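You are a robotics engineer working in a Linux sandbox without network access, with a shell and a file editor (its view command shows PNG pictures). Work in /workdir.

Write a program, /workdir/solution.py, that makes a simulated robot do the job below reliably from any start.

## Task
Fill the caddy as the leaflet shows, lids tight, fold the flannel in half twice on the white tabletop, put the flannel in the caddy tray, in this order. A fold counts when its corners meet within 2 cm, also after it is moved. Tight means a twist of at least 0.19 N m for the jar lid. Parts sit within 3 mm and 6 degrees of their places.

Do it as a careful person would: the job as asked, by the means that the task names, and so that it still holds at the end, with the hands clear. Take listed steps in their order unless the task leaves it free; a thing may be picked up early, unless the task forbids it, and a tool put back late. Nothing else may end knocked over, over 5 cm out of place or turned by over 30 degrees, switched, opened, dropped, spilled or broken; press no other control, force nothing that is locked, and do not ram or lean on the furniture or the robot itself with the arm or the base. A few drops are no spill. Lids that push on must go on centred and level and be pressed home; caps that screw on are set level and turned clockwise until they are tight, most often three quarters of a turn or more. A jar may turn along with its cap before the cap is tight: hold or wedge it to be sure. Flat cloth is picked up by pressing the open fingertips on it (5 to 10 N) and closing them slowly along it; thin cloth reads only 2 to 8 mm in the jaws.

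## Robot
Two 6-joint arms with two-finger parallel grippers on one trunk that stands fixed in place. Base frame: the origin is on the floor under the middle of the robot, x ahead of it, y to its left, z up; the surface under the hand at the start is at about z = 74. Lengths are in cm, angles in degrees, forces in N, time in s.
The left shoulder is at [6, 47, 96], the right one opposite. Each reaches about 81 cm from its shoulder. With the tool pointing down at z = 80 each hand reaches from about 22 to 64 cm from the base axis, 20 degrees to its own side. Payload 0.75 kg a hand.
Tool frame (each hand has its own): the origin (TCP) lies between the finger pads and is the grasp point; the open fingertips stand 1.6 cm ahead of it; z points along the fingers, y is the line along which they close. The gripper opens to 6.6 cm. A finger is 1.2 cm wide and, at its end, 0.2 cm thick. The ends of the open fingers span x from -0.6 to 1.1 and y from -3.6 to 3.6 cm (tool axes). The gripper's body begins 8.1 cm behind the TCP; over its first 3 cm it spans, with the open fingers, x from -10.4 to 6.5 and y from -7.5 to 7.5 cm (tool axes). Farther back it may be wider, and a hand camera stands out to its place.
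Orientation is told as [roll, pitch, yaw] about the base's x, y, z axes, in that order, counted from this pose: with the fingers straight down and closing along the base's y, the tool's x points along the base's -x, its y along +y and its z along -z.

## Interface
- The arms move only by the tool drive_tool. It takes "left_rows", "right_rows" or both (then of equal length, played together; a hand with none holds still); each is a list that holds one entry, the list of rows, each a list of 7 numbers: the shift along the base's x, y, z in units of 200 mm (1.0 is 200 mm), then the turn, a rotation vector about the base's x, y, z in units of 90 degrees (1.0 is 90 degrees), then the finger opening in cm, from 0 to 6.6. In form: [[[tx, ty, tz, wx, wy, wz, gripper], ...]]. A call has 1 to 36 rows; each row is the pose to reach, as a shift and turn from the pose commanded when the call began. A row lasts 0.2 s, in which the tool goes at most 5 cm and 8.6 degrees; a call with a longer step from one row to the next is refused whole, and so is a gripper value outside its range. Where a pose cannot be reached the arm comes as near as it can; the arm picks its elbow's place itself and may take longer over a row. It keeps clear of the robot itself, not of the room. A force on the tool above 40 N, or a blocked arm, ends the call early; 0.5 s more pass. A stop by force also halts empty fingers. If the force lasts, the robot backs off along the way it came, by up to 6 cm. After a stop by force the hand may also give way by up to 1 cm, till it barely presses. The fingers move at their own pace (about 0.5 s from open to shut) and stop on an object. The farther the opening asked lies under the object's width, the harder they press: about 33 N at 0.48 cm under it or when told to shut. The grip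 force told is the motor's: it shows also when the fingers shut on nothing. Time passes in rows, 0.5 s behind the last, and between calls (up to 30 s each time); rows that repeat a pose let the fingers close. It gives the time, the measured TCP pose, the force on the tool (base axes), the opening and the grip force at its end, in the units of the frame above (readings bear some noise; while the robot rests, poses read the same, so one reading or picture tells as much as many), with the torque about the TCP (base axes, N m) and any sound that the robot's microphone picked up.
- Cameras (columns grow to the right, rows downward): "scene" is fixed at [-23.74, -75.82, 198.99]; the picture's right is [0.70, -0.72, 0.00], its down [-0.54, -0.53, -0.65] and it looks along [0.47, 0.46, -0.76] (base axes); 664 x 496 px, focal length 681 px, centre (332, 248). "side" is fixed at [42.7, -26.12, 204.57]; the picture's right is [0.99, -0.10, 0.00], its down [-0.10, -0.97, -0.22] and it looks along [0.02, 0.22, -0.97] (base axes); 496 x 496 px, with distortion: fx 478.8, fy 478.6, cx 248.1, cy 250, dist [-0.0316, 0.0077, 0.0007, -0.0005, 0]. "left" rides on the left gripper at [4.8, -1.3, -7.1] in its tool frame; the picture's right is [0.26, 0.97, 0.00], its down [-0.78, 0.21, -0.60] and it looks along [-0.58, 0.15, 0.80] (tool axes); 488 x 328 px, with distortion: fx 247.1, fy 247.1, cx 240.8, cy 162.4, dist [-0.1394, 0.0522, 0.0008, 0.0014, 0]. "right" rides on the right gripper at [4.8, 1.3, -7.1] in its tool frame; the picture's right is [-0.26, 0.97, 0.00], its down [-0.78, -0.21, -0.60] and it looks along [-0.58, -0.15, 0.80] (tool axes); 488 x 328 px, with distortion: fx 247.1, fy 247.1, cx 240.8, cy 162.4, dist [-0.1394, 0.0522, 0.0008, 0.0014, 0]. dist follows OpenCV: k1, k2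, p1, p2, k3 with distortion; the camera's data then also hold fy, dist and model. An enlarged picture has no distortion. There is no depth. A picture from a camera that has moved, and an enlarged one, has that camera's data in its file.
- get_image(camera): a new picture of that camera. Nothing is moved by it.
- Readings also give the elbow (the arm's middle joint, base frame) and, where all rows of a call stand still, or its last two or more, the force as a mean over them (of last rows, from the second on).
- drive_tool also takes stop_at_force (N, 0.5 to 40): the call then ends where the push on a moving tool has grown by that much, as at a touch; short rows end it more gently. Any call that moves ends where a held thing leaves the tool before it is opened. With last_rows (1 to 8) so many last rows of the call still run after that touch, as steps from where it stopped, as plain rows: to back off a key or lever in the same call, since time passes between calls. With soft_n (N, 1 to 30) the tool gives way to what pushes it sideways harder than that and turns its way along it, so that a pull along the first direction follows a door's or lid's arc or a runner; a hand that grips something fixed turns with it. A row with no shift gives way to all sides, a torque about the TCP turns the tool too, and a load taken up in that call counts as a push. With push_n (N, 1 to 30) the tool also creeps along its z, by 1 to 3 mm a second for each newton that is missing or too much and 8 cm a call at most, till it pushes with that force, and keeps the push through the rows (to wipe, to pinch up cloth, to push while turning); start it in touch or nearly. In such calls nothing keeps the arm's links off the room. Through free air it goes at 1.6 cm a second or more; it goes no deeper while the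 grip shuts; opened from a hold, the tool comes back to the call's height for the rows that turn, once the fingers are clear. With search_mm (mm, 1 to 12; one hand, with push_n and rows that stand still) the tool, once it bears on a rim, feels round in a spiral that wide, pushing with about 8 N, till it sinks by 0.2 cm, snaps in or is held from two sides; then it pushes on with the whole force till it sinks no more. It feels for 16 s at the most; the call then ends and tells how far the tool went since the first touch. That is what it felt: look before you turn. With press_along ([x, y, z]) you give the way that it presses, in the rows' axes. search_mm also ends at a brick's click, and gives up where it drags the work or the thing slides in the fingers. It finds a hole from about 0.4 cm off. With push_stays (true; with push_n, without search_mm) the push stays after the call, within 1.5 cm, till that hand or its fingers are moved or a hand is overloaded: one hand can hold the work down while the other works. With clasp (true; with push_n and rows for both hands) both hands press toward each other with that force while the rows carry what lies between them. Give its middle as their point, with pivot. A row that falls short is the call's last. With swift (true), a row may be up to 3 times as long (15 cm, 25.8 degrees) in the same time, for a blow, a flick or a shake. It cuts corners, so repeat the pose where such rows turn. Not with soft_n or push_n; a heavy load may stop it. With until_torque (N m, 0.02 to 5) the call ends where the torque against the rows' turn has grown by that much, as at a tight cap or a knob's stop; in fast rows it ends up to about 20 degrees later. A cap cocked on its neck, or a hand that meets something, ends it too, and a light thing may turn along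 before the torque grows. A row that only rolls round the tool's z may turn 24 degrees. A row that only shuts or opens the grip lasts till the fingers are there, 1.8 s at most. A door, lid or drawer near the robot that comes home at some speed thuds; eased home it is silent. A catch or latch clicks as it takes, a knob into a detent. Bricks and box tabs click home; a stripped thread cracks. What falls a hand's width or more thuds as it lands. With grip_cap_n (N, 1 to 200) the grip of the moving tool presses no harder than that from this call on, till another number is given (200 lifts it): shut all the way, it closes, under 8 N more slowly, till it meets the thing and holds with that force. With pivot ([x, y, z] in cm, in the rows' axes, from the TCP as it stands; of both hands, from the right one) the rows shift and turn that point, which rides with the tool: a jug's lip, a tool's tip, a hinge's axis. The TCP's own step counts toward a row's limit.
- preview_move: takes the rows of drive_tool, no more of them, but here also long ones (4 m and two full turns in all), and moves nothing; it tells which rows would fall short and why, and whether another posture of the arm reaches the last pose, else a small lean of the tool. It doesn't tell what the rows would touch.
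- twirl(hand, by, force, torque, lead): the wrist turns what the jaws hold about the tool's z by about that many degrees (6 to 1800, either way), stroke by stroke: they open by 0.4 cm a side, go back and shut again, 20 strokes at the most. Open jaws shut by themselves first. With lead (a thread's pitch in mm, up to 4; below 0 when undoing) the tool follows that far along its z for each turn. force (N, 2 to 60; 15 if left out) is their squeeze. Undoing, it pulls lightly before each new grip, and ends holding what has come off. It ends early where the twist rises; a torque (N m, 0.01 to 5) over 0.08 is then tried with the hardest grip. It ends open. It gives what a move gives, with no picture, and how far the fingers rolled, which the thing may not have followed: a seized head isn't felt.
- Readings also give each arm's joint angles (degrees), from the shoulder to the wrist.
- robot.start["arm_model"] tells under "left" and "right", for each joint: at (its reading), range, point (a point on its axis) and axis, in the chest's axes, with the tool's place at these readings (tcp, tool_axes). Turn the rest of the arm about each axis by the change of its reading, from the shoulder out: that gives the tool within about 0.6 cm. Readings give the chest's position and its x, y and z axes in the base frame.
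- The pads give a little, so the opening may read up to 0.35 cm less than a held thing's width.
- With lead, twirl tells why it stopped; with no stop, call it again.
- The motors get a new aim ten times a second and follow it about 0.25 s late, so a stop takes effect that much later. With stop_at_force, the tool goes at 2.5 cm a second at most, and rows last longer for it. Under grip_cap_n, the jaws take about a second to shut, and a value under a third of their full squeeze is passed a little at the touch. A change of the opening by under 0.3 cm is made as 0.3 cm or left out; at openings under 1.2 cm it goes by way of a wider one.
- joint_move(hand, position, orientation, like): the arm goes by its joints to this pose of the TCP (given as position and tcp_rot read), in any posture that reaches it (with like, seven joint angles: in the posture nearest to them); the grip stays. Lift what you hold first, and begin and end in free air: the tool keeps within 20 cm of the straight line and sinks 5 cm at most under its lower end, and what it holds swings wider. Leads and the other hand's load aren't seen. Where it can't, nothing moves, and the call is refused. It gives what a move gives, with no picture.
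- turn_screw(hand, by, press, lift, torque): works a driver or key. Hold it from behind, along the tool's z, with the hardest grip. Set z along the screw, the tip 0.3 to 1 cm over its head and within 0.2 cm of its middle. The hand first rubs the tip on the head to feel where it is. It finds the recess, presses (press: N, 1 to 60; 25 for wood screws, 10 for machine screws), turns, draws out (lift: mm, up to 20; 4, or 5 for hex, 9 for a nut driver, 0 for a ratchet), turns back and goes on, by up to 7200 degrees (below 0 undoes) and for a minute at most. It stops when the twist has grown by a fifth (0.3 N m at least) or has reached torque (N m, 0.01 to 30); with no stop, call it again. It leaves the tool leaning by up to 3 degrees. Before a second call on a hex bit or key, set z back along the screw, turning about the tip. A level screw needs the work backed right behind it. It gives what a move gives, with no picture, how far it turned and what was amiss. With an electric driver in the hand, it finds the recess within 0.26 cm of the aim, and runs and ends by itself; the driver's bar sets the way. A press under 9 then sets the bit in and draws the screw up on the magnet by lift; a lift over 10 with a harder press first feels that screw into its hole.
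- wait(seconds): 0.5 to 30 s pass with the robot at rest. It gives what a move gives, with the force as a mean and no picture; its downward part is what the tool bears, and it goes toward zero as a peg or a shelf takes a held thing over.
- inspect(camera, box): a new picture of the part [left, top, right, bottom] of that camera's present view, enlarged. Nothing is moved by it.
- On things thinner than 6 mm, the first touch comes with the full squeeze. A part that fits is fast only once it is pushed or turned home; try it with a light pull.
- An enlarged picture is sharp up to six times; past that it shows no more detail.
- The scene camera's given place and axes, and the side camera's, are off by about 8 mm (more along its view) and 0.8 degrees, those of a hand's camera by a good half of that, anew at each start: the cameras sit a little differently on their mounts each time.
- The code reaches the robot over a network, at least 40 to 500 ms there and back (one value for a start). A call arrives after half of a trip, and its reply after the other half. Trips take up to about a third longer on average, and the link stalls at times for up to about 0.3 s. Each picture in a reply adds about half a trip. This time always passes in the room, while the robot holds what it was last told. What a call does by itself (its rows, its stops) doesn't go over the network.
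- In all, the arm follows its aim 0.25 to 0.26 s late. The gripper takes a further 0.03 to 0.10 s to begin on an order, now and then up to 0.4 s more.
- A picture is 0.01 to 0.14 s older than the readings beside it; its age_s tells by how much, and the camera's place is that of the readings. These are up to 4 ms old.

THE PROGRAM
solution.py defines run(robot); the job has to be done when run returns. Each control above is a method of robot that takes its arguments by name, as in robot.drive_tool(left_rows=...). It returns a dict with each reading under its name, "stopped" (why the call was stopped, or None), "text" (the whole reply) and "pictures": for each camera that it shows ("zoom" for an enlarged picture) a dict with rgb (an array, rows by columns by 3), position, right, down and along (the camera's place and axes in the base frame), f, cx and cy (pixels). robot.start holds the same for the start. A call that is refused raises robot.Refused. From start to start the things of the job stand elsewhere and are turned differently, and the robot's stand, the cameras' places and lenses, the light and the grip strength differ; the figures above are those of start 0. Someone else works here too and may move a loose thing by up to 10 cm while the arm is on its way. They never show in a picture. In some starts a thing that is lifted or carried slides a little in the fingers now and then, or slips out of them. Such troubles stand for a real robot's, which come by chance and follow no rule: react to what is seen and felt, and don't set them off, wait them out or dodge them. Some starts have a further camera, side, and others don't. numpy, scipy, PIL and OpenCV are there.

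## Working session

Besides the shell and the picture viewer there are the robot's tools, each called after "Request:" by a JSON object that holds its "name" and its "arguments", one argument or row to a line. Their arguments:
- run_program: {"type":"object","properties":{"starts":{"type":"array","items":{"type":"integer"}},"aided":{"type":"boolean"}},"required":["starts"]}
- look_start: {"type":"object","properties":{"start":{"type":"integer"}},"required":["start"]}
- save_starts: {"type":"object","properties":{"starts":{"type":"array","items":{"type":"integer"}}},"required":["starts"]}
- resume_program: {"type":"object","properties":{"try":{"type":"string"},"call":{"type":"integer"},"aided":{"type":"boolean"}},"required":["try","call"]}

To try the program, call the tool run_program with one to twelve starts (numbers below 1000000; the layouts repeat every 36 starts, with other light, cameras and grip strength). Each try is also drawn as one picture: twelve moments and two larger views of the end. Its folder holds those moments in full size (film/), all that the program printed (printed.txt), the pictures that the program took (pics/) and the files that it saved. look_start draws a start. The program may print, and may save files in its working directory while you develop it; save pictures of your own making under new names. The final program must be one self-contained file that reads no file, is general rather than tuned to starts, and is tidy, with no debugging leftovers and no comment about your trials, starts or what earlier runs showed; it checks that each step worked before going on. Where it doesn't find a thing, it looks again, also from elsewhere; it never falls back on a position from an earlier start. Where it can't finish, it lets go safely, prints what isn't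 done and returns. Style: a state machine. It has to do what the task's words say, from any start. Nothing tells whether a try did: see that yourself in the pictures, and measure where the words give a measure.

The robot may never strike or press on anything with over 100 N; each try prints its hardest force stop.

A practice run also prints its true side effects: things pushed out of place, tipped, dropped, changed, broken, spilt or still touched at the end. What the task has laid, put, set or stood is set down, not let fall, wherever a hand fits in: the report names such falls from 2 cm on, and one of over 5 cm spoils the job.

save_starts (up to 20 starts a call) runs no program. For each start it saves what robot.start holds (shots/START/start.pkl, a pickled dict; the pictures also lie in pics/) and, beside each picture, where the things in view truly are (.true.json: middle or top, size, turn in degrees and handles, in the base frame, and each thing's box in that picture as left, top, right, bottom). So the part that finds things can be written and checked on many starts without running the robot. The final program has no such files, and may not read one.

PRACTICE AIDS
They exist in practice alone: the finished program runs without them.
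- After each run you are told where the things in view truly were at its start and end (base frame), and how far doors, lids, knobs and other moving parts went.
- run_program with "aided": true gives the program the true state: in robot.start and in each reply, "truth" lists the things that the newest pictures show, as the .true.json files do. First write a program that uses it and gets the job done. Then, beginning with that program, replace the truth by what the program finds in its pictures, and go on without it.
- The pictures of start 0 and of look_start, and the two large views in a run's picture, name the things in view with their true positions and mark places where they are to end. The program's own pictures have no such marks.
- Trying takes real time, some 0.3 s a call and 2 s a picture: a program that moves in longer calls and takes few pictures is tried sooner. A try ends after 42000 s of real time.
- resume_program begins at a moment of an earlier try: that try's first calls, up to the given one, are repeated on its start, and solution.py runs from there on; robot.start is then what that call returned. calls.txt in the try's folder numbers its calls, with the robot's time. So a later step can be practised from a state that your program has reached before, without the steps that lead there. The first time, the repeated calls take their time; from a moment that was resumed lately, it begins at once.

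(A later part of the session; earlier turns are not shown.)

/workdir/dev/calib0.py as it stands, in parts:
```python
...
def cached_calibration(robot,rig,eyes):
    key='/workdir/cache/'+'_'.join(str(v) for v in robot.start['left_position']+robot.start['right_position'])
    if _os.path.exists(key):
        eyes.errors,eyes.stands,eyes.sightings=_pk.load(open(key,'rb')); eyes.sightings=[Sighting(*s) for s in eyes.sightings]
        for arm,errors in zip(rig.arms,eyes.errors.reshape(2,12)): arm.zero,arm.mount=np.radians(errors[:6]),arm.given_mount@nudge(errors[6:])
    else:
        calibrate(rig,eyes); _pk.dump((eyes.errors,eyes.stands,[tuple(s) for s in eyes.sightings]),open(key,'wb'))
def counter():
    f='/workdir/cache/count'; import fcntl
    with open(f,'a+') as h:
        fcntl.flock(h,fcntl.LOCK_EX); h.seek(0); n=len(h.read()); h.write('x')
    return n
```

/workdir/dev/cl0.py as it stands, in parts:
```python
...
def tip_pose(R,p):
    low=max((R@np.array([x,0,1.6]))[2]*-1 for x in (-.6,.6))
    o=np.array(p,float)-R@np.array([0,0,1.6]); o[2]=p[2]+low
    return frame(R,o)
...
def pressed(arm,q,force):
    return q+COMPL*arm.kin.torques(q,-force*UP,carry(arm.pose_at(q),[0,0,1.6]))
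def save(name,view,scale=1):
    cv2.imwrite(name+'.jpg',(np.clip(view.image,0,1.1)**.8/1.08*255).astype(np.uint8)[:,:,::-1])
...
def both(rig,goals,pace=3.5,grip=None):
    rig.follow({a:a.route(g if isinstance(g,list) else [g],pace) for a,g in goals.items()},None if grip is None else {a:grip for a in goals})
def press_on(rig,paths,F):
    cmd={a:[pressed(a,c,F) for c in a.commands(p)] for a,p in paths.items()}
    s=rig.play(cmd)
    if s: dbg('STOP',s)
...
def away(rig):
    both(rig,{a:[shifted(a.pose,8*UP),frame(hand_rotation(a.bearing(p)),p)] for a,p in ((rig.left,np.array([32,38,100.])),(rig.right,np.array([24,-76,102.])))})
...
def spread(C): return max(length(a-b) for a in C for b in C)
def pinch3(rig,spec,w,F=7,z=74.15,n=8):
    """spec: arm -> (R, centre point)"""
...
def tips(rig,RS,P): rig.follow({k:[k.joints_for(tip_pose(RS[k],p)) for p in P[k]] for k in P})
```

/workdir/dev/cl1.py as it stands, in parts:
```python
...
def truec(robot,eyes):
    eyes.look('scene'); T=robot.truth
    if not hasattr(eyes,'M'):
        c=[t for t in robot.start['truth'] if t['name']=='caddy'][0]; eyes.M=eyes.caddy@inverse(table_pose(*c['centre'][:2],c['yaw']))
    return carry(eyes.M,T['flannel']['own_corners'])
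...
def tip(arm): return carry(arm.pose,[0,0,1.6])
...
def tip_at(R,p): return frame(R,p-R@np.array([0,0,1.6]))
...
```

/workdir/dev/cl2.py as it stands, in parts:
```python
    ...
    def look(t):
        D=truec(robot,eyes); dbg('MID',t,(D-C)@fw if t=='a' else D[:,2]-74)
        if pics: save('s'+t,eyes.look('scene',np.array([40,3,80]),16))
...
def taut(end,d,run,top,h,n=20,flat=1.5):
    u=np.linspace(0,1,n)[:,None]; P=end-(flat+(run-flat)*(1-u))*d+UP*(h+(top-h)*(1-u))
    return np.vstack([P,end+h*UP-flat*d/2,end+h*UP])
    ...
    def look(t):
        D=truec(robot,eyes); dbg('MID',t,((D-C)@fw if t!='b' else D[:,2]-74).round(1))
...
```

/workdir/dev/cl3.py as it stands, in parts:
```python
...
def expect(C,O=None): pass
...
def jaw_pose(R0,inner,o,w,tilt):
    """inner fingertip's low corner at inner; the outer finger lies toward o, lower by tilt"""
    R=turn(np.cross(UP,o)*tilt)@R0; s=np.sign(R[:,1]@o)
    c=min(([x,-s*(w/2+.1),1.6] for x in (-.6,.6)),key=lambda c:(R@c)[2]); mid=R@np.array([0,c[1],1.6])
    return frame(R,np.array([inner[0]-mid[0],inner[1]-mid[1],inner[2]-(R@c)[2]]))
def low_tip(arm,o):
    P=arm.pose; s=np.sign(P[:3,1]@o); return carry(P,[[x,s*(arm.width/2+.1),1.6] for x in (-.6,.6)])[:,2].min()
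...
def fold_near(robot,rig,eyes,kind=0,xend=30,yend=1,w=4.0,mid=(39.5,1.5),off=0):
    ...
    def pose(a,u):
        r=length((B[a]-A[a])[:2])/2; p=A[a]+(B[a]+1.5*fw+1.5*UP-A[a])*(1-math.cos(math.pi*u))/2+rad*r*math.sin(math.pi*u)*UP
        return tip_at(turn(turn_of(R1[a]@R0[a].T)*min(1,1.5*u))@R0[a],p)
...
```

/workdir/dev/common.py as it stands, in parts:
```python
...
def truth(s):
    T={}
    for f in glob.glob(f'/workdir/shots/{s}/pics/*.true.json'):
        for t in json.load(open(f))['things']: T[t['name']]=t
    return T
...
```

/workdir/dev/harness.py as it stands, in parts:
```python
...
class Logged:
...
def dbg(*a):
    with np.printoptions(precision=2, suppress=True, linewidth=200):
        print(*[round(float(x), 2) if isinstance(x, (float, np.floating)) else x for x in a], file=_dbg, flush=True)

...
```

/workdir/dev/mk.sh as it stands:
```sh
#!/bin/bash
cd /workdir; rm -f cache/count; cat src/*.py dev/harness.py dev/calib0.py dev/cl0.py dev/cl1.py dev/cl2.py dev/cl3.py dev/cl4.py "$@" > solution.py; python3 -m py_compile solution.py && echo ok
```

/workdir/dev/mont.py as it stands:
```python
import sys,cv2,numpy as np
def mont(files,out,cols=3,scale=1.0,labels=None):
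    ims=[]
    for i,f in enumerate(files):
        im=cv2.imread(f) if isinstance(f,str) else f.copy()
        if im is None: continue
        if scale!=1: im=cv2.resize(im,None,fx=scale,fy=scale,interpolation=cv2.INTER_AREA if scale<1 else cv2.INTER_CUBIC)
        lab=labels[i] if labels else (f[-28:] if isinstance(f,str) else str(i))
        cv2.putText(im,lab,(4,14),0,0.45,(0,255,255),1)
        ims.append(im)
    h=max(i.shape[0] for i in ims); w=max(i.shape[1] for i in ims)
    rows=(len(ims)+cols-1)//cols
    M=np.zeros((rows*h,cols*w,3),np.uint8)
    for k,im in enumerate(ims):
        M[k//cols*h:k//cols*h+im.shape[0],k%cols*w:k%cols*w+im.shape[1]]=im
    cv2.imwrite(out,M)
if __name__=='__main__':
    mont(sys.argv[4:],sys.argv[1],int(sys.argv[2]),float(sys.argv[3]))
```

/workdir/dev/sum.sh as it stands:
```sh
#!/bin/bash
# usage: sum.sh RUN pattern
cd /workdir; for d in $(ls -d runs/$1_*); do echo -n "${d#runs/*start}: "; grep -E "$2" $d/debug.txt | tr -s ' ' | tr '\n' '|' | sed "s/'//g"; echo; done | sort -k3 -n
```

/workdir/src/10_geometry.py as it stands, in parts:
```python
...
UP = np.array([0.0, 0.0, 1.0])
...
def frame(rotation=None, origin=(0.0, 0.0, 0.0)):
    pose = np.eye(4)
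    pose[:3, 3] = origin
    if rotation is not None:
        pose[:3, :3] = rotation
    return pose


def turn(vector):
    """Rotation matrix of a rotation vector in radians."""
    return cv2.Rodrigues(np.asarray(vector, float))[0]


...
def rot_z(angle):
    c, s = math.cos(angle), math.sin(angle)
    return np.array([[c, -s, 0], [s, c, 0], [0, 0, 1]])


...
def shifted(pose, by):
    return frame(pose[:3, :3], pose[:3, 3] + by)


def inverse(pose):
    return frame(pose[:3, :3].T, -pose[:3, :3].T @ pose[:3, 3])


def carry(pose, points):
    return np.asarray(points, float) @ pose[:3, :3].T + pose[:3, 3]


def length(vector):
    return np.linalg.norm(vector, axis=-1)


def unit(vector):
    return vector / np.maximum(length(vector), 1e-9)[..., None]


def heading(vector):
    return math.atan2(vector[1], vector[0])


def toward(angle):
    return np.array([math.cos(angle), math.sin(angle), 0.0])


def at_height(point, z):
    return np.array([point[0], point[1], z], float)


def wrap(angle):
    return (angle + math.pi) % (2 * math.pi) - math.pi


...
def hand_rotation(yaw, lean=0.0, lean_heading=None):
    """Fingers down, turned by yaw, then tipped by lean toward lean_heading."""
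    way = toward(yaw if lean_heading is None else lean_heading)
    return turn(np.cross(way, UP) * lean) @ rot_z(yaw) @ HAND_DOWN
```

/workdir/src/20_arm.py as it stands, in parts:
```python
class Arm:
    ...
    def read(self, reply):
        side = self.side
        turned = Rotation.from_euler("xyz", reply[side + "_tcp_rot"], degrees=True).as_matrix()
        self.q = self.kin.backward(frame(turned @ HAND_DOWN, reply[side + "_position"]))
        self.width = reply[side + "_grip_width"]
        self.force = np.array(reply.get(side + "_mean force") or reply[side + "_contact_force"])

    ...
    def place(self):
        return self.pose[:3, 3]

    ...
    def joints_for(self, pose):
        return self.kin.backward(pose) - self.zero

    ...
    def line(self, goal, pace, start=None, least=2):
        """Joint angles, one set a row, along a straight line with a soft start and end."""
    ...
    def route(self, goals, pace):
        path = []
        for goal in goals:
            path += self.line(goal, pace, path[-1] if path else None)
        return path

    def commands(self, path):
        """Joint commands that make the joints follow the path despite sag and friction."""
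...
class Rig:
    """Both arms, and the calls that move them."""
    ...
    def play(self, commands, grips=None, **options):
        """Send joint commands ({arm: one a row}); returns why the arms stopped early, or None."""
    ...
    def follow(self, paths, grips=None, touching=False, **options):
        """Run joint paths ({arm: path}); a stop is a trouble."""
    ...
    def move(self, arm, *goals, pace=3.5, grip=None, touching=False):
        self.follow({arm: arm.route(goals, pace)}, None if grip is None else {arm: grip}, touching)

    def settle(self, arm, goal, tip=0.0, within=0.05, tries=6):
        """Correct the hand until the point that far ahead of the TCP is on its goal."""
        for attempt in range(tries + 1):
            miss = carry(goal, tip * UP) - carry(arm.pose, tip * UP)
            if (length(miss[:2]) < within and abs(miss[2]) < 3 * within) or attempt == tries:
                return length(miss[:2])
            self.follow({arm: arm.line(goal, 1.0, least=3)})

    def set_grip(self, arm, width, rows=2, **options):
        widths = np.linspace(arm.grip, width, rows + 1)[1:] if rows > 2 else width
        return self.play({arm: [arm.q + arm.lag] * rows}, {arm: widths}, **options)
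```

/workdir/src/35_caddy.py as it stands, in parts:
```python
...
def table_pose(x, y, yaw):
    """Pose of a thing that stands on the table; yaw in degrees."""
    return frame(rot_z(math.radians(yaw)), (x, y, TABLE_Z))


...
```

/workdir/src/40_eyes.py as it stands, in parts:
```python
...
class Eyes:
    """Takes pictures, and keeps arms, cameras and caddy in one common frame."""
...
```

View /workdir/view/m.png

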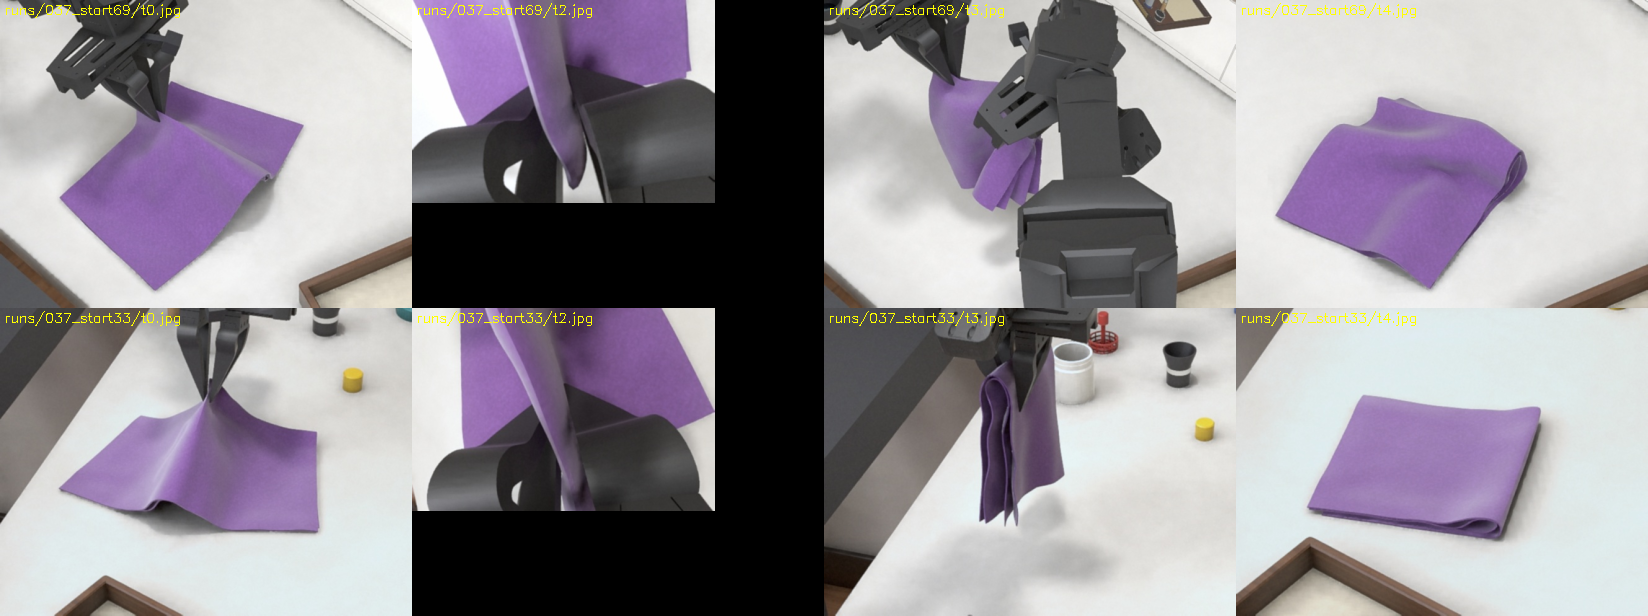

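```bash
cd /workdir
cat > dev/cl4.py <<'E'
def zs(D): return (D[:,2]-74).round(1).tolist()
def tent(robot,rig,eyes,C,sl=12.0,sr=6.8,H=7,leanr=33,wr=5.5,hl=0,xend=34,run=12,off=0,h=.8,pics=False):
    L,Rr=rig.left,rig.right; fw=unit(at_height(C[3]+C[0]-C[2]-C[1],0)); lf=np.cross(UP,fw); m=C.mean(0)+off*fw; rad=math.radians
    RL=hand_rotation(heading(lf),rad(18),heading(-lf)); RR=hand_rotation(heading(-lf),rad(leanr),heading(lf))
    rig.move(L,tip_pose(RL,m+sl*lf+10*UP)); a=pinch3(rig,{L:(RL,m+sl*lf)},4.0,6,74.25)[L]; log=['L%.2f'%L.width]
    rig.play({L:L.commands(L.line(tip_pose(RL,a+H*UP-.8*lf),1.2))})
    if pics: save('t0',eyes.look('scene',m+6*lf+3*UP,15))
    g=at_height(m+sr*lf,74.45); back=-RR[:,2]
    rig.move(Rr,tip_pose(RR,g+14*back-4*lf),tip_pose(RR,g+6*back),grip=wr)
    rig.move(Rr,tip_pose(RR,g+.4*UP),pace=1.2); rig.settle(Rr,tip_pose(RR,g),1.6,.1,2)
    if rig.set_grip(Rr,0,10): rig.set_grip(Rr,0,4)
    rig.set_grip(Rr,0,2); log.append('R%.2f'%Rr.width)
    rig.set_grip(L,3.5,3); rig.move(L,shifted(L.pose,-5*RL[:,2]+2*lf),pace=2); rig.move(L,frame(hand_rotation(0),(32,38,100)))
    RS={Rr:hand_rotation(-math.pi/2,rad(hl),math.pi/2)}; rig.play({Rr:Rr.commands(Rr.line(tip_pose(RS[Rr],g+13*UP-3*lf),1.5))}); ends={Rr:np.array([xend,-5.,74.3])}
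    D=truec(robot,eyes); log.append((D-tip(Rr))[:,2].round(1).tolist())
    P={k:taut(e,-X,run,10,h) for k,e in ends.items()}
    both(rig,{k:tip_pose(RS[k],P[k][0]+2*UP) for k in P},1.5); tips(rig,RS,P)
    rig.play({k:[k.q+k.lag]*4 for k in P},{k:[1,2,3,4.5] for k in P})
    both(rig,{k:shifted(k.pose,-7*RS[k][:,2]-X) for k in P},1.5); away(rig)
    c=np.array([xend+8,-12,74]); expect([c]*4,[c,c-14.8*X,c+14.8*(Y-X),c+14.8*Y]); G=truec(robot,eyes); save('t4',eyes.look('scene',G.mean(0)+7*(Y-X),12))
    dbg('TENT',*log,(G-G[1]).round(1).tolist(),'SPREAD',spread(G)); return G
def spine_pinch(rig,eyes,arm,R0,e,o,w,d,rise,F=5,zi=.5):
    inner=at_height(e-d*o,74+zi); gap=w-d
    def P(x):
        zo=74.1+rise*np.clip((w-gap-.15-x)/1.0,0,1)
        return jaw_pose(R0,inner,o,x,float(np.clip(math.atan((inner[2]-zo)/(x+.2)),-math.radians(15)*min(1,x/1.5),math.radians(9))))
    rig.move(arm,shifted(P(w),8*UP),shifted(P(w),2.5*UP),grip=w); rig.settle(arm,shifted(P(w),1.5*UP),1.6,.1,2); press_on(rig,{arm:arm.line(P(w),.5,least=4)},F)
    log=['z%.2f/%.2f'%(low_tip(arm,-o)-74,low_tip(arm,o)-74)]
    ws=np.linspace(w,0,int(w/.35)+1)[1:]; cs=[pressed(arm,c,F) for c in arm.commands([arm.joints_for(P(x)) for x in ws])]
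    if rig.play({arm:cs+cs[-1:]*2},{arm:ws}): log.append('stop'); rig.play({arm:cs[-1:]*5},{arm:0})
    return log+['W%.2f'%arm.width]
def to_tray(robot,rig,eyes,w=5,d=4,rise=0,h=.6):
    A=rig.right; C=truec(robot,eyes); O=carry(eyes.M,robot.truth['flannel']['corners']); m=at_height(O.mean(0),74); u=unit(at_height(O[length(O-C.mean(0)).argmin()]-m,0))
    o=-rot_z(math.pi/4)@u; e=m+o*(max(O@o)-m@o); R0=hand_rotation(heading(o)+math.pi/2,math.radians(8),heading(o)-math.pi/2)
    log=spine_pinch(rig,eyes,A,R0,e,o,w,d,rise); save('c1',eyes.look('right')); a=tip(A); R=hand_rotation(heading(o)+math.pi/2)
    rig.play({A:A.commands(A.route([tip_at(R,a+2*UP),tip_at(R,a+14*UP-5*o)],1.5))})
    D=truec(robot,eyes); Lh=tip(A)[2]-D[:,2].mean(); save('c2',eyes.look('scene',tip(A)-5*UP,11))
    T=robot.truth['caddy']; cad=eyes.M@table_pose(*T['centre'][:2],T['yaw']); tray=carry(cad,[0,4.6,.95])
    v=min((cad[:3,0],-cad[:3,0],cad[:3,1]),key=lambda t:abs(wrap(heading(t)-heading(o)))); R=rot_z(heading(v)-heading(o))@R
    end=tray+v*(14.85-d-7.4)+.5*UP; P=taut(end,v,14.85-d+1,Lh+.3,h)
    rig.move(A,shifted(A.pose,3*UP),frame(R,at_height(P[0],A.place[2]+3)),pace=2.5); rig.move(A,tip_at(R,P[0]),pace=1.5); rig.follow({A:[A.joints_for(tip_at(R,p)) for p in P]})
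    rig.play({A:A.commands([A.joints_for(tip_at(R,P[-1]+v*x/2)) for x in (1,2,3,4,4)])},{A:[1,2,3,4,4]}); rig.move(A,shifted(A.pose,7*UP+v),pace=1.5); rig.move(A,shifted(A.pose,10*UP),frame(hand_rotation(1.2),(30,10,100)))
    G=truec(robot,eyes); save('c4',eyes.look('scene',tray,13)); T=robot.truth['caddy']; cad=eyes.M@table_pose(*T['centre'][:2],T['yaw'])
    dbg('CARRY',*log,'hang',Lh,spread(D),'corners',(carry(inverse(cad),G)-[0,4.6,.95]).round(1).tolist(),'SPREAD',spread(G))
E
cat > dev/exp25.py <<'E'
VS=[dict(w=5,d=4),dict(w=6.6,d=5.4,rise=1.4),dict(w=4.0,d=2.8,rise=.9)]
def main(robot):
    robot=Logged(robot); n=counter(); rig=Rig(robot); eyes=Eyes(rig); cached_calibration(robot,rig,eyes); kw=VS[n%len(VS)]; dbg('VAR',n)
    C=fold_near(robot,rig,eyes); tent(robot,rig,eyes,C); to_tray(robot,rig,eyes,**kw)
E
dev/mk.sh dev/exp25.py; python3 dev/dry.py 3 2>&1 | tail -12
```

```text
ok
REACH right [28.7  4.4 98.5] [ 66.  48.  29.  -1. 101.   8.]
REACH right [27.9  4.8 98.2] [ 67.  48.  29.  -1. 101.   2.]
REACH right [27.5  5.  98.1] [ 68.  48.  30.  -0. 100.  -1.]
dry 1 done
REACH right [30.7  2.7 99.2] [ 64.  46.  32.  -1. 101.  27.]
REACH right [30.   3.4 99. ] [ 65.  48.  29.  -1. 102.  20.]
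REACH right [29.4  3.9 98.8] [ 66.  48.  29.  -1. 102.  15.]
REACH right [28.8  4.3 98.5] [ 66.  48.  29.  -1. 101.  10.]
REACH right [28.3  4.6 98.4] [ 67.  48.  29.  -1. 101.   6.]
REACH right [27.9  4.8 98.2] [ 67.  48.  29.  -1. 101.   2.]
REACH right [27.5  5.  98.1] [ 68.  48.  30.  -0. 100.  -1.]
dry 2 done
```

```bash
cd /workdir; sed -i 's/frame(hand_rotation(1.2),(30,10,100)))/frame(hand_rotation(.5),(32,-2,96)))/' dev/cl4.py; dev/mk.sh dev/exp25.py; python3 dev/dry.py 3 2>&1 | tail -12
```

```text
ok
dry 0 done
dry 1 done
dry 2 done
```

Request:
{"name": "run_program", "arguments": {
  "starts": [33,69,105],
  "aided": true
}}

```text
start 33: the program ran to its end; ended at 158 s after 66 calls; force stops 0; side effects: none; picture: runs/038_start33/film.png
truly, at the start (base frame, cm): caddy middle [46.9, -31.0, 75.5], turned 70.0 degrees; soaking jar middle [32.6, 28.0, 76.8], turned -9.0 degrees; ring sieve middle [32.9, 40.0, 76.3], turned 20.0 degrees; silver wash bottle middle [48.6, 54.4, 78.5], turned 135.0 degrees; eye loupe middle [44.2, 34.2, 76.2], turned -122.0 degrees; ring brush middle [26.3, 32.2, 78.5], turned -59.0 degrees; jar lid middle [54.0, 41.6, 74.7], turned 42.0 degrees; bottle cap middle [50.0, 23.3, 75.0], turned -127.0 degrees; flannel middle [47.0, 6.3, 74.2], its own corners [[30.8, 19.1, 74.1], [33.7, -9.3, 74.3], [63.2, -6.6, 74.1], [60.5, 21.9, 74.1]], 97% lying open; white tabletop top [56.2, 7.5, 74.0], turned -90.0 degrees; caddy tray top [42.6, -29.5, 74.8], turned 70.0 degrees
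truly, at the end (base frame, cm): caddy middle [46.9, -31.0, 75.5], turned 70.0 degrees; soaking jar middle [32.6, 28.0, 76.8], turned -9.0 degrees; ring sieve middle [32.9, 40.0, 76.3], turned 20.0 degrees; silver wash bottle middle [48.6, 54.4, 78.5], turned 135.0 degrees; eye loupe middle [44.2, 34.2, 76.2], turned -122.0 degrees; ring brush middle [26.3, 32.2, 78.5], turned -59.0 degrees; jar lid middle [54.0, 41.6, 74.7], turned 42.0 degrees; bottle cap middle [50.0, 23.3, 75.0], turned -127.0 degrees; flannel middle [43.5, -30.1, 75.9], its own corners [[50.4, -30.5, 74.9], [45.6, -36.2, 75.0], [43.4, -37.5, 74.9], [51.1, -30.8, 76.5]], 22% lying open; white tabletop top [56.2, 7.5, 74.0], turned -90.0 degrees; caddy tray top [42.6, -29.5, 74.8], turned 70.0 degrees

start 69: the program ran to its end; ended at 165 s after 66 calls; force stops 0; side effects: none; picture: runs/038_start69/film.png
truly, at the start (base frame, cm): caddy middle [46.9, -31.1, 75.5], turned 70.0 degrees; soaking jar middle [32.6, 27.9, 76.8], turned -9.0 degrees; ring sieve middle [32.9, 40.0, 76.3], turned 20.0 degrees; silver wash bottle middle [48.6, 54.3, 78.5], turned 135.0 degrees; eye loupe middle [44.2, 34.2, 76.2], turned -122.0 degrees; ring brush middle [26.3, 32.2, 78.5], turned -59.0 degrees; jar lid middle [54.0, 41.6, 74.7], turned 42.0 degrees; bottle cap middle [50.0, 23.3, 75.0], turned -127.0 degrees; flannel middle [47.0, 6.3, 74.2], its own corners [[30.8, 19.1, 74.1], [33.6, -9.3, 74.3], [63.2, -6.6, 74.1], [60.5, 21.9, 74.1]], 97% lying open; white tabletop top [56.2, 7.5, 74.0], turned -90.0 degrees; caddy tray top [42.6, -29.5, 74.8], turned 70.0 degrees
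truly, at the end (base frame, cm): caddy middle [46.9, -31.1, 75.5], turned 70.0 degrees; soaking jar middle [32.6, 27.9, 76.8], turned -9.0 degrees; ring sieve middle [32.9, 40.0, 76.3], turned 20.0 degrees; silver wash bottle middle [48.6, 54.3, 78.5], turned 135.0 degrees; eye loupe middle [44.2, 34.2, 76.2], turned -122.0 degrees; ring brush middle [26.3, 32.2, 78.5], turned -59.0 degrees; jar lid middle [54.0, 41.6, 74.7], turned 42.0 degrees; bottle cap middle [50.0, 23.3, 75.0], turned -127.0 degrees; flannel middle [46.1, -25.4, 76.4], its own corners [[47.3, -19.9, 74.1], [42.5, -15.2, 74.1], [49.2, -35.1, 74.9], [45.8, -37.5, 74.9]], 28% lying open; white tabletop top [56.2, 7.5, 74.0], turned -90.0 degrees; caddy tray top [42.6, -29.5, 74.8], turned 70.0 degrees

start 105: the program ran to its end; ended at 165 s after 65 calls; force stops 0; side effects: none; picture: runs/038_start105/film.png
truly, at the start (base frame, cm): caddy middle [46.9, -31.1, 75.5], turned 70.0 degrees; soaking jar middle [32.6, 27.9, 76.8], turned -9.0 degrees; ring sieve middle [32.9, 40.0, 76.3], turned 20.0 degrees; silver wash bottle middle [48.6, 54.3, 78.5], turned 135.0 degrees; eye loupe middle [44.2, 34.2, 76.2], turned -122.0 degrees; ring brush middle [26.3, 32.2, 78.5], turned -59.0 degrees; jar lid middle [54.0, 41.6, 74.7], turned 42.0 degrees; bottle cap middle [50.0, 23.3, 75.0], turned -127.0 degrees; flannel middle [47.0, 6.3, 74.2], its own corners [[30.8, 19.1, 74.1], [33.6, -9.3, 74.3], [63.2, -6.6, 74.1], [60.5, 21.9, 74.1]], 97% lying open; white tabletop top [56.2, 7.5, 74.0], turned -90.0 degrees; caddy tray top [42.6, -29.5, 74.8], turned 70.0 degrees
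truly, at the end (base frame, cm): caddy middle [46.9, -31.1, 75.5], turned 70.0 degrees; soaking jar middle [32.6, 27.9, 76.8], turned -9.0 degrees; ring sieve middle [32.9, 40.0, 76.3], turned 20.0 degrees; silver wash bottle middle [48.6, 54.3, 78.5], turned 135.0 degrees; eye loupe middle [44.2, 34.2, 76.2], turned -122.0 degrees; ring brush middle [26.3, 32.2, 78.5], turned -59.0 degrees; jar lid middle [54.0, 41.6, 74.7], turned 42.0 degrees; bottle cap middle [50.0, 23.3, 75.0], turned -127.0 degrees; flannel middle [45.3, -30.0, 76.3], its own corners [[48.2, -37.8, 75.0], [47.2, -36.8, 74.9], [45.2, -33.7, 74.9], [48.9, -37.9, 75.2]], 23% lying open; white tabletop top [56.2, 7.5, 74.0], turned -90.0 degrees; caddy tray top [42.6, -29.5, 74.8], turned 70.0 degrees
```

```bash
cd /workdir; dev/sum.sh 038 'VAR|TENT|CARRY|Trouble|Error'; f=""; for s in 33 69 105; do a=runs/038_start$s; f="$f $a/t4.jpg $a/c1.jpg $a/c2.jpg $a/c4.jpg"; done; python3 dev/mont.py view/m.png 4 .55 $f && echo made
```

```text
69: VAR 0|TENT L0.21 R0.30 [-8.8, -9.7, -7.7, -7.3] [[2.2, -1.3, 0.0], [0.0, 0.0, 0.0], [0.0, 1.1, 0.0], [0.7, 0.5, 0.4]] SPREAD 3.26|CARRY z0.17/-0.20 W0.93 hang 13.26 8.54 corners [[10.7, -1.1, -0.9], [13.4, 5.0, -0.9], [-3.0, -8.1, -0.0], [-6.4, -5.8, -0.0]] SPREAD 22.56|
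105: VAR 1|TENT L0.20 R0.28 [-9.7, -9.5, -8.1, -8.3] [[0.8, -0.3, 0.2], [0.0, 0.0, 0.0], [-3.1, -0.1, 0.0], [-0.3, 0.7, 0.3]] SPREAD 3.91|CARRY z0.11/-0.23 W0.42 hang 13.12 5.5 corners [[-5.9, -8.1, 0.1], [-5.3, -6.8, -0.0], [-3.0, -3.9, -0.0], [-5.7, -8.8, 0.3]] SPREAD 5.61|
33: VAR 2|TENT L0.53 R0.29 [-6.5, -7.5, -7.9, -6.7] [[-0.4, -0.3, 0.1], [0.0, 0.0, 0.0], [-1.0, -0.5, -0.2], [-0.0, -0.4, 0.2]] SPREAD 1.14|CARRY z0.40/0.00 W0.35 hang 12.09 5.37 corners [[1.7, -7.7, -0.0], [-5.3, -5.2, 0.1], [-7.3, -3.5, -0.0], [1.6, -8.5, 1.6]] SPREAD 10.33|
made
```

View /workdir/view/m.png

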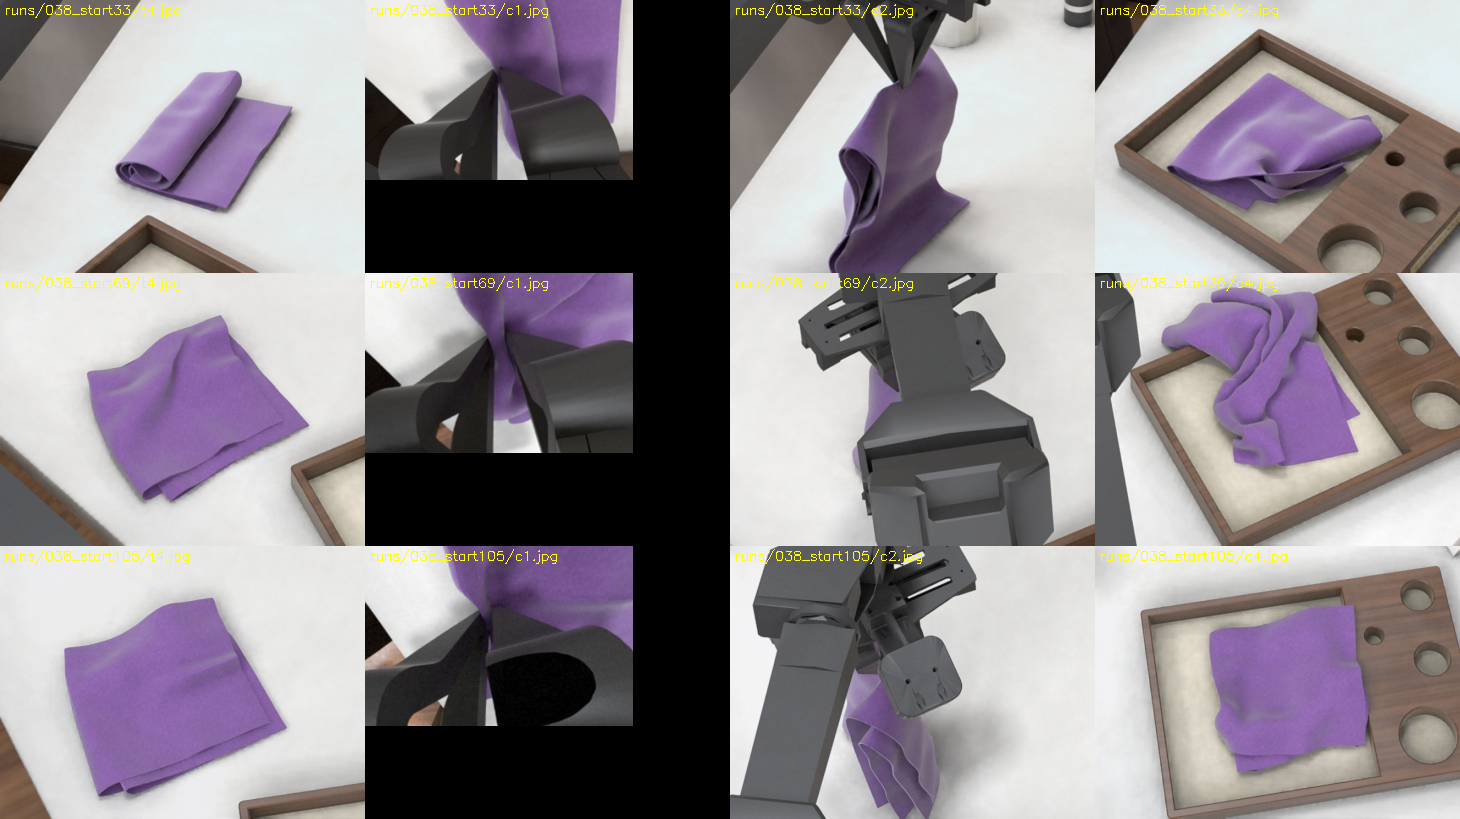

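```bash
cd /workdir
cat > dev/cl4.py <<'E'
rad=math.radians
def zs(D): return (D[:,2]-74).round(1).tolist()
def edge_pinch(rig,arm,R0,e,o,w,d,zi,F=6,rise=0):
    inner=at_height(e-d*o,74+zi); gap=w-d
    def P(x):
        zo=74.08+rise*np.clip((w-gap-.15-x)/1.0,0,1)
        return jaw_pose(R0,inner,o,x,float(np.clip(math.atan((inner[2]-zo)/(x+.2)),-rad(15)*min(1,x/1.5),rad(8))))
    rig.move(arm,shifted(P(w),8*UP),shifted(P(w),2.5*UP),grip=w); rig.settle(arm,shifted(P(w),1.5*UP),1.6,.1,2); press_on(rig,{arm:arm.line(P(w),.5,least=4)},F)
    ws=np.linspace(w,0,int(w/.35)+1)[1:]; cs=[pressed(arm,c,F) for c in arm.commands([arm.joints_for(P(x)) for x in ws])]
    if rig.play({arm:cs+cs[-1:]*2},{arm:ws}): rig.play({arm:cs[-1:]*5},{arm:0})
    return ['L%.2f'%arm.width]
def bite(rig,eyes,g,lf,leanr=33,wr=5.5,name=None):
    L,Rr=rig.left,rig.right; RR=hand_rotation(heading(-lf),rad(leanr),heading(lf)); back=-RR[:,2]
    rig.move(Rr,tip_pose(RR,g+14*back-4*lf),tip_pose(RR,g+6*back),grip=wr)
    rig.move(Rr,tip_pose(RR,g+.4*UP),pace=1.2); rig.settle(Rr,tip_pose(RR,g),1.6,.1,2)
    if name: save(name,eyes.look('right'))
    if rig.set_grip(Rr,0,10): rig.set_grip(Rr,0,4)
    rig.set_grip(Rr,0,2); log=['R%.2f'%Rr.width]
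    rig.set_grip(L,3.5,3); rig.move(L,shifted(L.pose,5*UP+3*lf),pace=2); rig.move(L,frame(hand_rotation(0),(32,38,100)))
    R=hand_rotation(heading(-lf)); rig.play({Rr:Rr.commands(Rr.line(tip_pose(R,g+13*UP-3*lf),1.5))})
    return log
def lay(rig,A,end,v,Lh,lam=35,h=.9,drag=3,slope=38,out=6):
    R0=A.pose[:3,:3]; s=np.sign(R0[:,1]@v) or 1; R0=hand_rotation(heading(s*v)-math.pi/2); R=turn(np.cross(-v,UP)*rad(lam))@R0
    run=(Lh+1-h)/math.tan(rad(slope)); P=[end+h*UP-drag*v-(1-u)*(run*v-(Lh+1-h)*UP) for u in np.linspace(0,1,14)]+[end+h*UP-drag*v*u for u in (.75,.5,.25,0)]
    z=max(tip(A)[2],P[0][2]+2.5); rig.move(A,tip_at(R,at_height(P[0],z)),pace=2.5); rig.move(A,tip_at(R,P[0]),pace=1.5); rig.play({A:A.commands([A.joints_for(tip_at(R,p)) for p in P])})
    up=R@np.array([0,1,0]); up*=np.sign(up[2]); ws=[1,2,3,3,3,3,3,3,3,3]; fs=[0,0,0,.5,1.3,2.3,3.4,4.4,5.3,6]
    rig.play({A:A.commands([A.joints_for(tip_at(R,P[-1]+up*w/2+v*f*out/6)) for w,f in zip(ws,fs)])},{A:ws})
    rig.move(A,shifted(A.pose,7*UP),pace=2)
def tent(robot,rig,eyes,C,H=7,sr=6.8,xend=37,w=4.2,d=3.2,rise=0,inner=None,**kw):
    L,Rr=rig.left,rig.right; fw=unit(at_height(C[3]+C[0]-C[2]-C[1],0)); lf=np.cross(UP,fw); m=C.mean(0)
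    if inner:
        RL=hand_rotation(heading(lf),rad(18),heading(-lf)); rig.move(L,tip_pose(RL,m+inner*lf+10*UP)); pinch3(rig,{L:(RL,m+inner*lf)},4.0,4,74.25); log=['L%.2f'%L.width]
    else: log=edge_pinch(rig,L,hand_rotation(heading(fw)),m+14.6*lf,lf,w,d,.25,rise=rise)
    rig.play({L:L.commands(L.line(shifted(L.pose,H*UP-1.5*lf),1.2))}); save('t0',eyes.look('scene',m+6*lf+3*UP,15))
    log+=bite(rig,eyes,at_height(m+sr*lf,74.45),lf)
    D=truec(robot,eyes); log.append((D-tip(Rr))[:,2].round(1).tolist()); save('t3',eyes.look('scene',tip(Rr)-2*UP,11))
    lay(rig,Rr,np.array([xend,-3,74.2]),-X,9,**kw); away(rig)
    c=np.array([xend+8,-10,74]); expect([c]*4,[c,c-14.8*X,c+14.8*(Y-X),c+14.8*Y]); G=truec(robot,eyes); save('t4',eyes.look('scene',G.mean(0)+7*(Y-X),12))
    dbg('TENT',*log,(G-G[1]).round(1).tolist(),'SPREAD',spread(G)); return G
def to_tray(robot,rig,eyes,w=4.2,d=3.2,rise=0,H=6.5,side=2.2,back=1.5):
    L,A=rig.left,rig.right; C=truec(robot,eyes); O=carry(eyes.M,robot.truth['flannel']['corners']); m=at_height(O.mean(0),74); u=unit(at_height(O[length(O-C.mean(0)).argmin()]-m,0))
    o=-rot_z(math.pi/4)@u; lf=np.cross(o,UP); e=m+o*(max(O@o)-m@o)
    log=edge_pinch(rig,L,hand_rotation(heading(lf),rad(15),heading(-lf)),e+(7.4-side)*lf,o,w,d,.5,rise=rise)
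    rig.play({L:L.commands(L.line(shifted(L.pose,H*UP-back*o),1.2))}); save('c0',eyes.look('scene',m+3*UP,12))
    log+=bite(rig,eyes,at_height(tip(L)+(e-tip(L))@lf*lf-.6*lf,74.9),lf,wr=6.6,name='c1')
    D=truec(robot,eyes); Lh=tip(A)[2]-D[:,2].mean(); save('c2',eyes.look('scene',tip(A)-3*UP,11))
    T=robot.truth['caddy']; cad=eyes.M@table_pose(*T['centre'][:2],T['yaw']); tray=carry(cad,[0,4.6,.95])
    v=min((cad[:3,0],-cad[:3,0],cad[:3,1]),key=lambda t:abs(wrap(heading(t)-heading(o))))
    Lh=float(np.clip(Lh,7,13)); lay(rig,A,tray+v*(Lh-7.4)+.2*UP,v,Lh+1,out=4); rig.move(A,shifted(A.pose,4*UP),frame(hand_rotation(-.5),(32,-2,96)))
    G=truec(robot,eyes); save('c4',eyes.look('scene',tray,13)); T=robot.truth['caddy']; cad=eyes.M@table_pose(*T['centre'][:2],T['yaw'])
    dbg('CARRY',*log,'hang',Lh,spread(D),'corners',(carry(inverse(cad),G)-[0,4.6,.95]).round(1).tolist(),'SPREAD',spread(G))
E
cat > dev/exp25.py <<'E'
VS=[(dict(),dict()),(dict(w=3.6,d=2.6,rise=.7),dict(w=3.8,d=2.8,rise=.8)),(dict(inner=12.6),dict())]
def main(robot):
    robot=Logged(robot); n=counter(); rig=Rig(robot); eyes=Eyes(rig); cached_calibration(robot,rig,eyes); k1,k2=VS[n%len(VS)]; dbg('VAR',n)
    C=fold_near(robot,rig,eyes); tent(robot,rig,eyes,C,**k1); to_tray(robot,rig,eyes,**k2)
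E
dev/mk.sh dev/exp25.py; python3 dev/dry.py 3 2>&1 | tail -22
```

```text
ok
REACH right [41.6 -3.1 78. ] [  61.   47.   79.  -45.   45. -179.]
REACH right [40.7 -3.1 77.3] [  62.   47.   81.  -46.   45. -177.]
REACH right [31.2 -2.6 95.1] [ 73.  23.  86. -38.  62. 176.]
REACH right [31.2 -2.6 95.2] [ 73.  23.  86. -38.  62. 179.]
REACH right [31.2 -2.6 95.3] [  73.   23.   86.  -38.   62. -180.]
REACH right [31.1 -3.4 94.8] [ 72.  22.  88. -38.  61. 179.]
REACH right [31.  -4.3 94.9] [ 72.  20.  91. -37.  60. 177.]
REACH right [ 49.6 -32.   86.2] [ 30.  19. 113. -50.  34. 179.]
REACH right [ 48.1 -31.6  84.2] [  32.   20.  115.  -54.   34. -176.]
dry 1 done
REACH right [43.6 -2.7 81.1] [ 59.  45.  76. -43.  46. 177.]
REACH right [42.7 -2.8 80.2] [ 60.  45.  78. -44.  46. 179.]
REACH right [41.6 -3.1 78. ] [  61.   47.   79.  -45.   45. -179.]
REACH right [40.7 -3.1 77.3] [  62.   47.   81.  -46.   45. -177.]
REACH right [31.2 -2.6 95.1] [ 73.  23.  86. -38.  62. 176.]
REACH right [31.2 -2.6 95.2] [ 73.  23.  86. -38.  62. 179.]
REACH right [31.2 -2.6 95.3] [  73.   23.   86.  -38.   62. -180.]
REACH right [31.1 -3.4 94.8] [ 72.  22.  88. -38.  61. 179.]
REACH right [31.  -4.3 94.9] [ 72.  20.  91. -37.  60. 177.]
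REACH right [ 49.6 -32.   86.2] [ 30.  19. 113. -50.  34. 179.]
REACH right [ 48.1 -31.6  84.2] [  32.   20.  115.  -54.   34. -176.]
dry 2 done
```

```bash
cd /workdir; python3 - <<'E'
s=open('/workdir/dev/cl4.py').read()
s=s.replace("""def lay(rig,A,end,v,Lh,lam=35,h=.9,drag=3,slope=38,out=6):
    R0=A.pose[:3,:3]; s=np.sign(R0[:,1]@v) or 1; R0=hand_rotation(heading(s*v)-math.pi/2); R=turn(np.cross(-v,UP)*rad(lam))@R0
""","""def lay(rig,A,end,v,Lh,lam=35,h=.9,drag=3,slope=38,out=6,ss=(-1,)):
    R=min((hand_rotation(heading(s*v)-math.pi/2,rad(lam),heading(-v)) for s in ss),key=lambda R:abs(A.joints_for(tip_at(R,end))[5]))
""").replace("lay(rig,Rr,np.array([xend,-3,74.2]),-X,9,**kw); away(rig)","v=toward(rad(205)); lay(rig,Rr,np.array([xend,-2,74.2]),v,9,**kw); away(rig)").replace("xend=37,","xend=39,")
s=s.replace("c=np.array([xend+8,-10,74]); expect([c]*4,[c,c-14.8*X,c+14.8*(Y-X),c+14.8*Y]); G=truec(robot,eyes); save('t4',eyes.look('scene',G.mean(0)+7*(Y-X),12))",
"lf=np.cross(v,UP); c=np.array([xend,-2,74])-8.5*v-7*lf; expect([c]*4,[c,c+14.8*v,c+14.8*(lf+v),c+14.8*lf]); G=truec(robot,eyes); save('t4',eyes.look('scene',G.mean(0)+7*(lf+v),12))")
s=s.replace("Lh+1,out=4)","Lh+1,out=4,ss=(1,-1))").replace("frame(hand_rotation(-.5),(32,-2,96))","frame(hand_rotation(.5),(32,-2,96))")
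open('/workdir/dev/cl4.py','w').write(s)
E
dev/mk.sh dev/exp25.py; python3 dev/dry.py 3 2>&1 | tail -22
```

```text
ok
REACH left [31.8  1.2 76.5] [-63.  41.  89.  10.  35. 175.]
REACH left [33.   1.6 77.1] [-62.  40.  89.  12.  35. 175.]
REACH left [33.1  1.6 77.1] [-62.  40.  89.  12.  35. 175.]
REACH left [33.3  1.7 77.1] [-61.  40.  89.  12.  35. 176.]
REACH left [33.4  1.8 77.2] [-61.  40.  89.  12.  35. 176.]
REACH left [33.4  1.8 77.2] [-61.  40.  89.  12.  35. 176.]
REACH left [33.4  1.8 77.2] [-61.  40.  89.  12.  35. 176.]
REACH left [33.5  1.7 77.4] [-61.  40.  89.  12.  35. 175.]
REACH left [34.9  2.2 85.2] [ -59.   31.   87.    9.   43. -175.]
REACH left [34.9  2.2 85.2] [ -59.   31.   87.    9.   43. -177.]
REACH left [34.9  2.2 85.2] [ -59.   31.   87.    9.   43. -178.]
REACH left [34.9  2.2 85.2] [ -59.   31.   87.    9.   43. -179.]
REACH left [34.9  2.2 85.2] [ -59.   31.   87.    9.   43. -180.]
REACH left [34.9  2.2 85.2] [ -59.   31.   87.    9.   43. -180.]
REACH left [34.9  2.2 85.2] [ -59.   31.   87.    9.   43. -180.]
REACH left [34.9  2.2 85.2] [ -59.   31.   87.    9.   43. -180.]
REACH left [34.5  3.1 87.6] [ -59.   27.   90.    8.   44. -179.]
REACH left [34.1  3.8 88.8] [ -59.   25.   91.    8.   45. -179.]
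REACH left [33.8  4.5 90. ] [ -59.   22.   93.    8.   46. -179.]
REACH left [33.4  5.2 91.2] [ -59.   20.   94.    8.   47. -178.]
REACH left [33.2  6.  92.1] [ -59.   18.   95.    8.   47. -176.]
dry 2 done
```

```bash
cd /workdir; sed -i 's/log=edge_pinch(rig,L,hand_rotation(heading(lf),rad(15),heading(-lf))/log=edge_pinch(rig,L,hand_rotation(heading(-lf),rad(18))/' dev/cl4.py; dev/mk.sh dev/exp25.py; python3 dev/dry.py 3 2>&1 | tail -12
```

```text
ok
HANDS 0.0 (array([39.8,  4.9, 85.5]), array([39.5,  0.4, 75.9]))
HANDS 0.0 (array([39.8,  4.9, 85.5]), array([39.5,  0.4, 75.9]))
REACH right [37.1 -2.5 78. ] [ 62.  39.  97. -56.  25. 175.]
REACH right [36.1 -3.  78. ] [ 63.  38.  99. -58.  24. 179.]
REACH right [35.2 -3.4 77.9] [  64.   37.  101.  -60.   24. -179.]
REACH right [34.3 -3.8 77.9] [  65.   36.  103.  -62.   24. -176.]
dry 1 done
REACH right [37.1 -2.5 78. ] [ 62.  39.  97. -56.  25. 175.]
REACH right [36.1 -3.  78. ] [ 63.  38.  99. -58.  24. 179.]
REACH right [35.2 -3.4 77.9] [  64.   37.  101.  -60.   24. -179.]
REACH right [34.3 -3.8 77.9] [  65.   36.  103.  -62.   24. -176.]
dry 2 done
```

```bash
cd /workdir; python3 - <<'E'
s=open('/workdir/dev/cl4.py').read()
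s=s.replace("rig.play({L:L.commands(L.line(shifted(L.pose,H*UP-1.5*lf),1.2))}); save('t0'","rig.play({L:L.commands(L.line(tip_at(turn(np.cross(-lf,UP)*rad(0 if inner else 28))@L.pose[:3,:3],tip(L)+H*UP-(.8 if inner else -.5)*lf),1.2))}); save('t0'")
s=s.replace("rad(205)","rad(220)").replace("lam=35","lam=33")
open('/workdir/dev/cl4.py','w').write(s)
E
dev/mk.sh dev/exp25.py; python3 dev/dry.py 3 2>&1 | tail -12
```

```text
ok
dry 0 done
dry 1 done
dry 2 done
```

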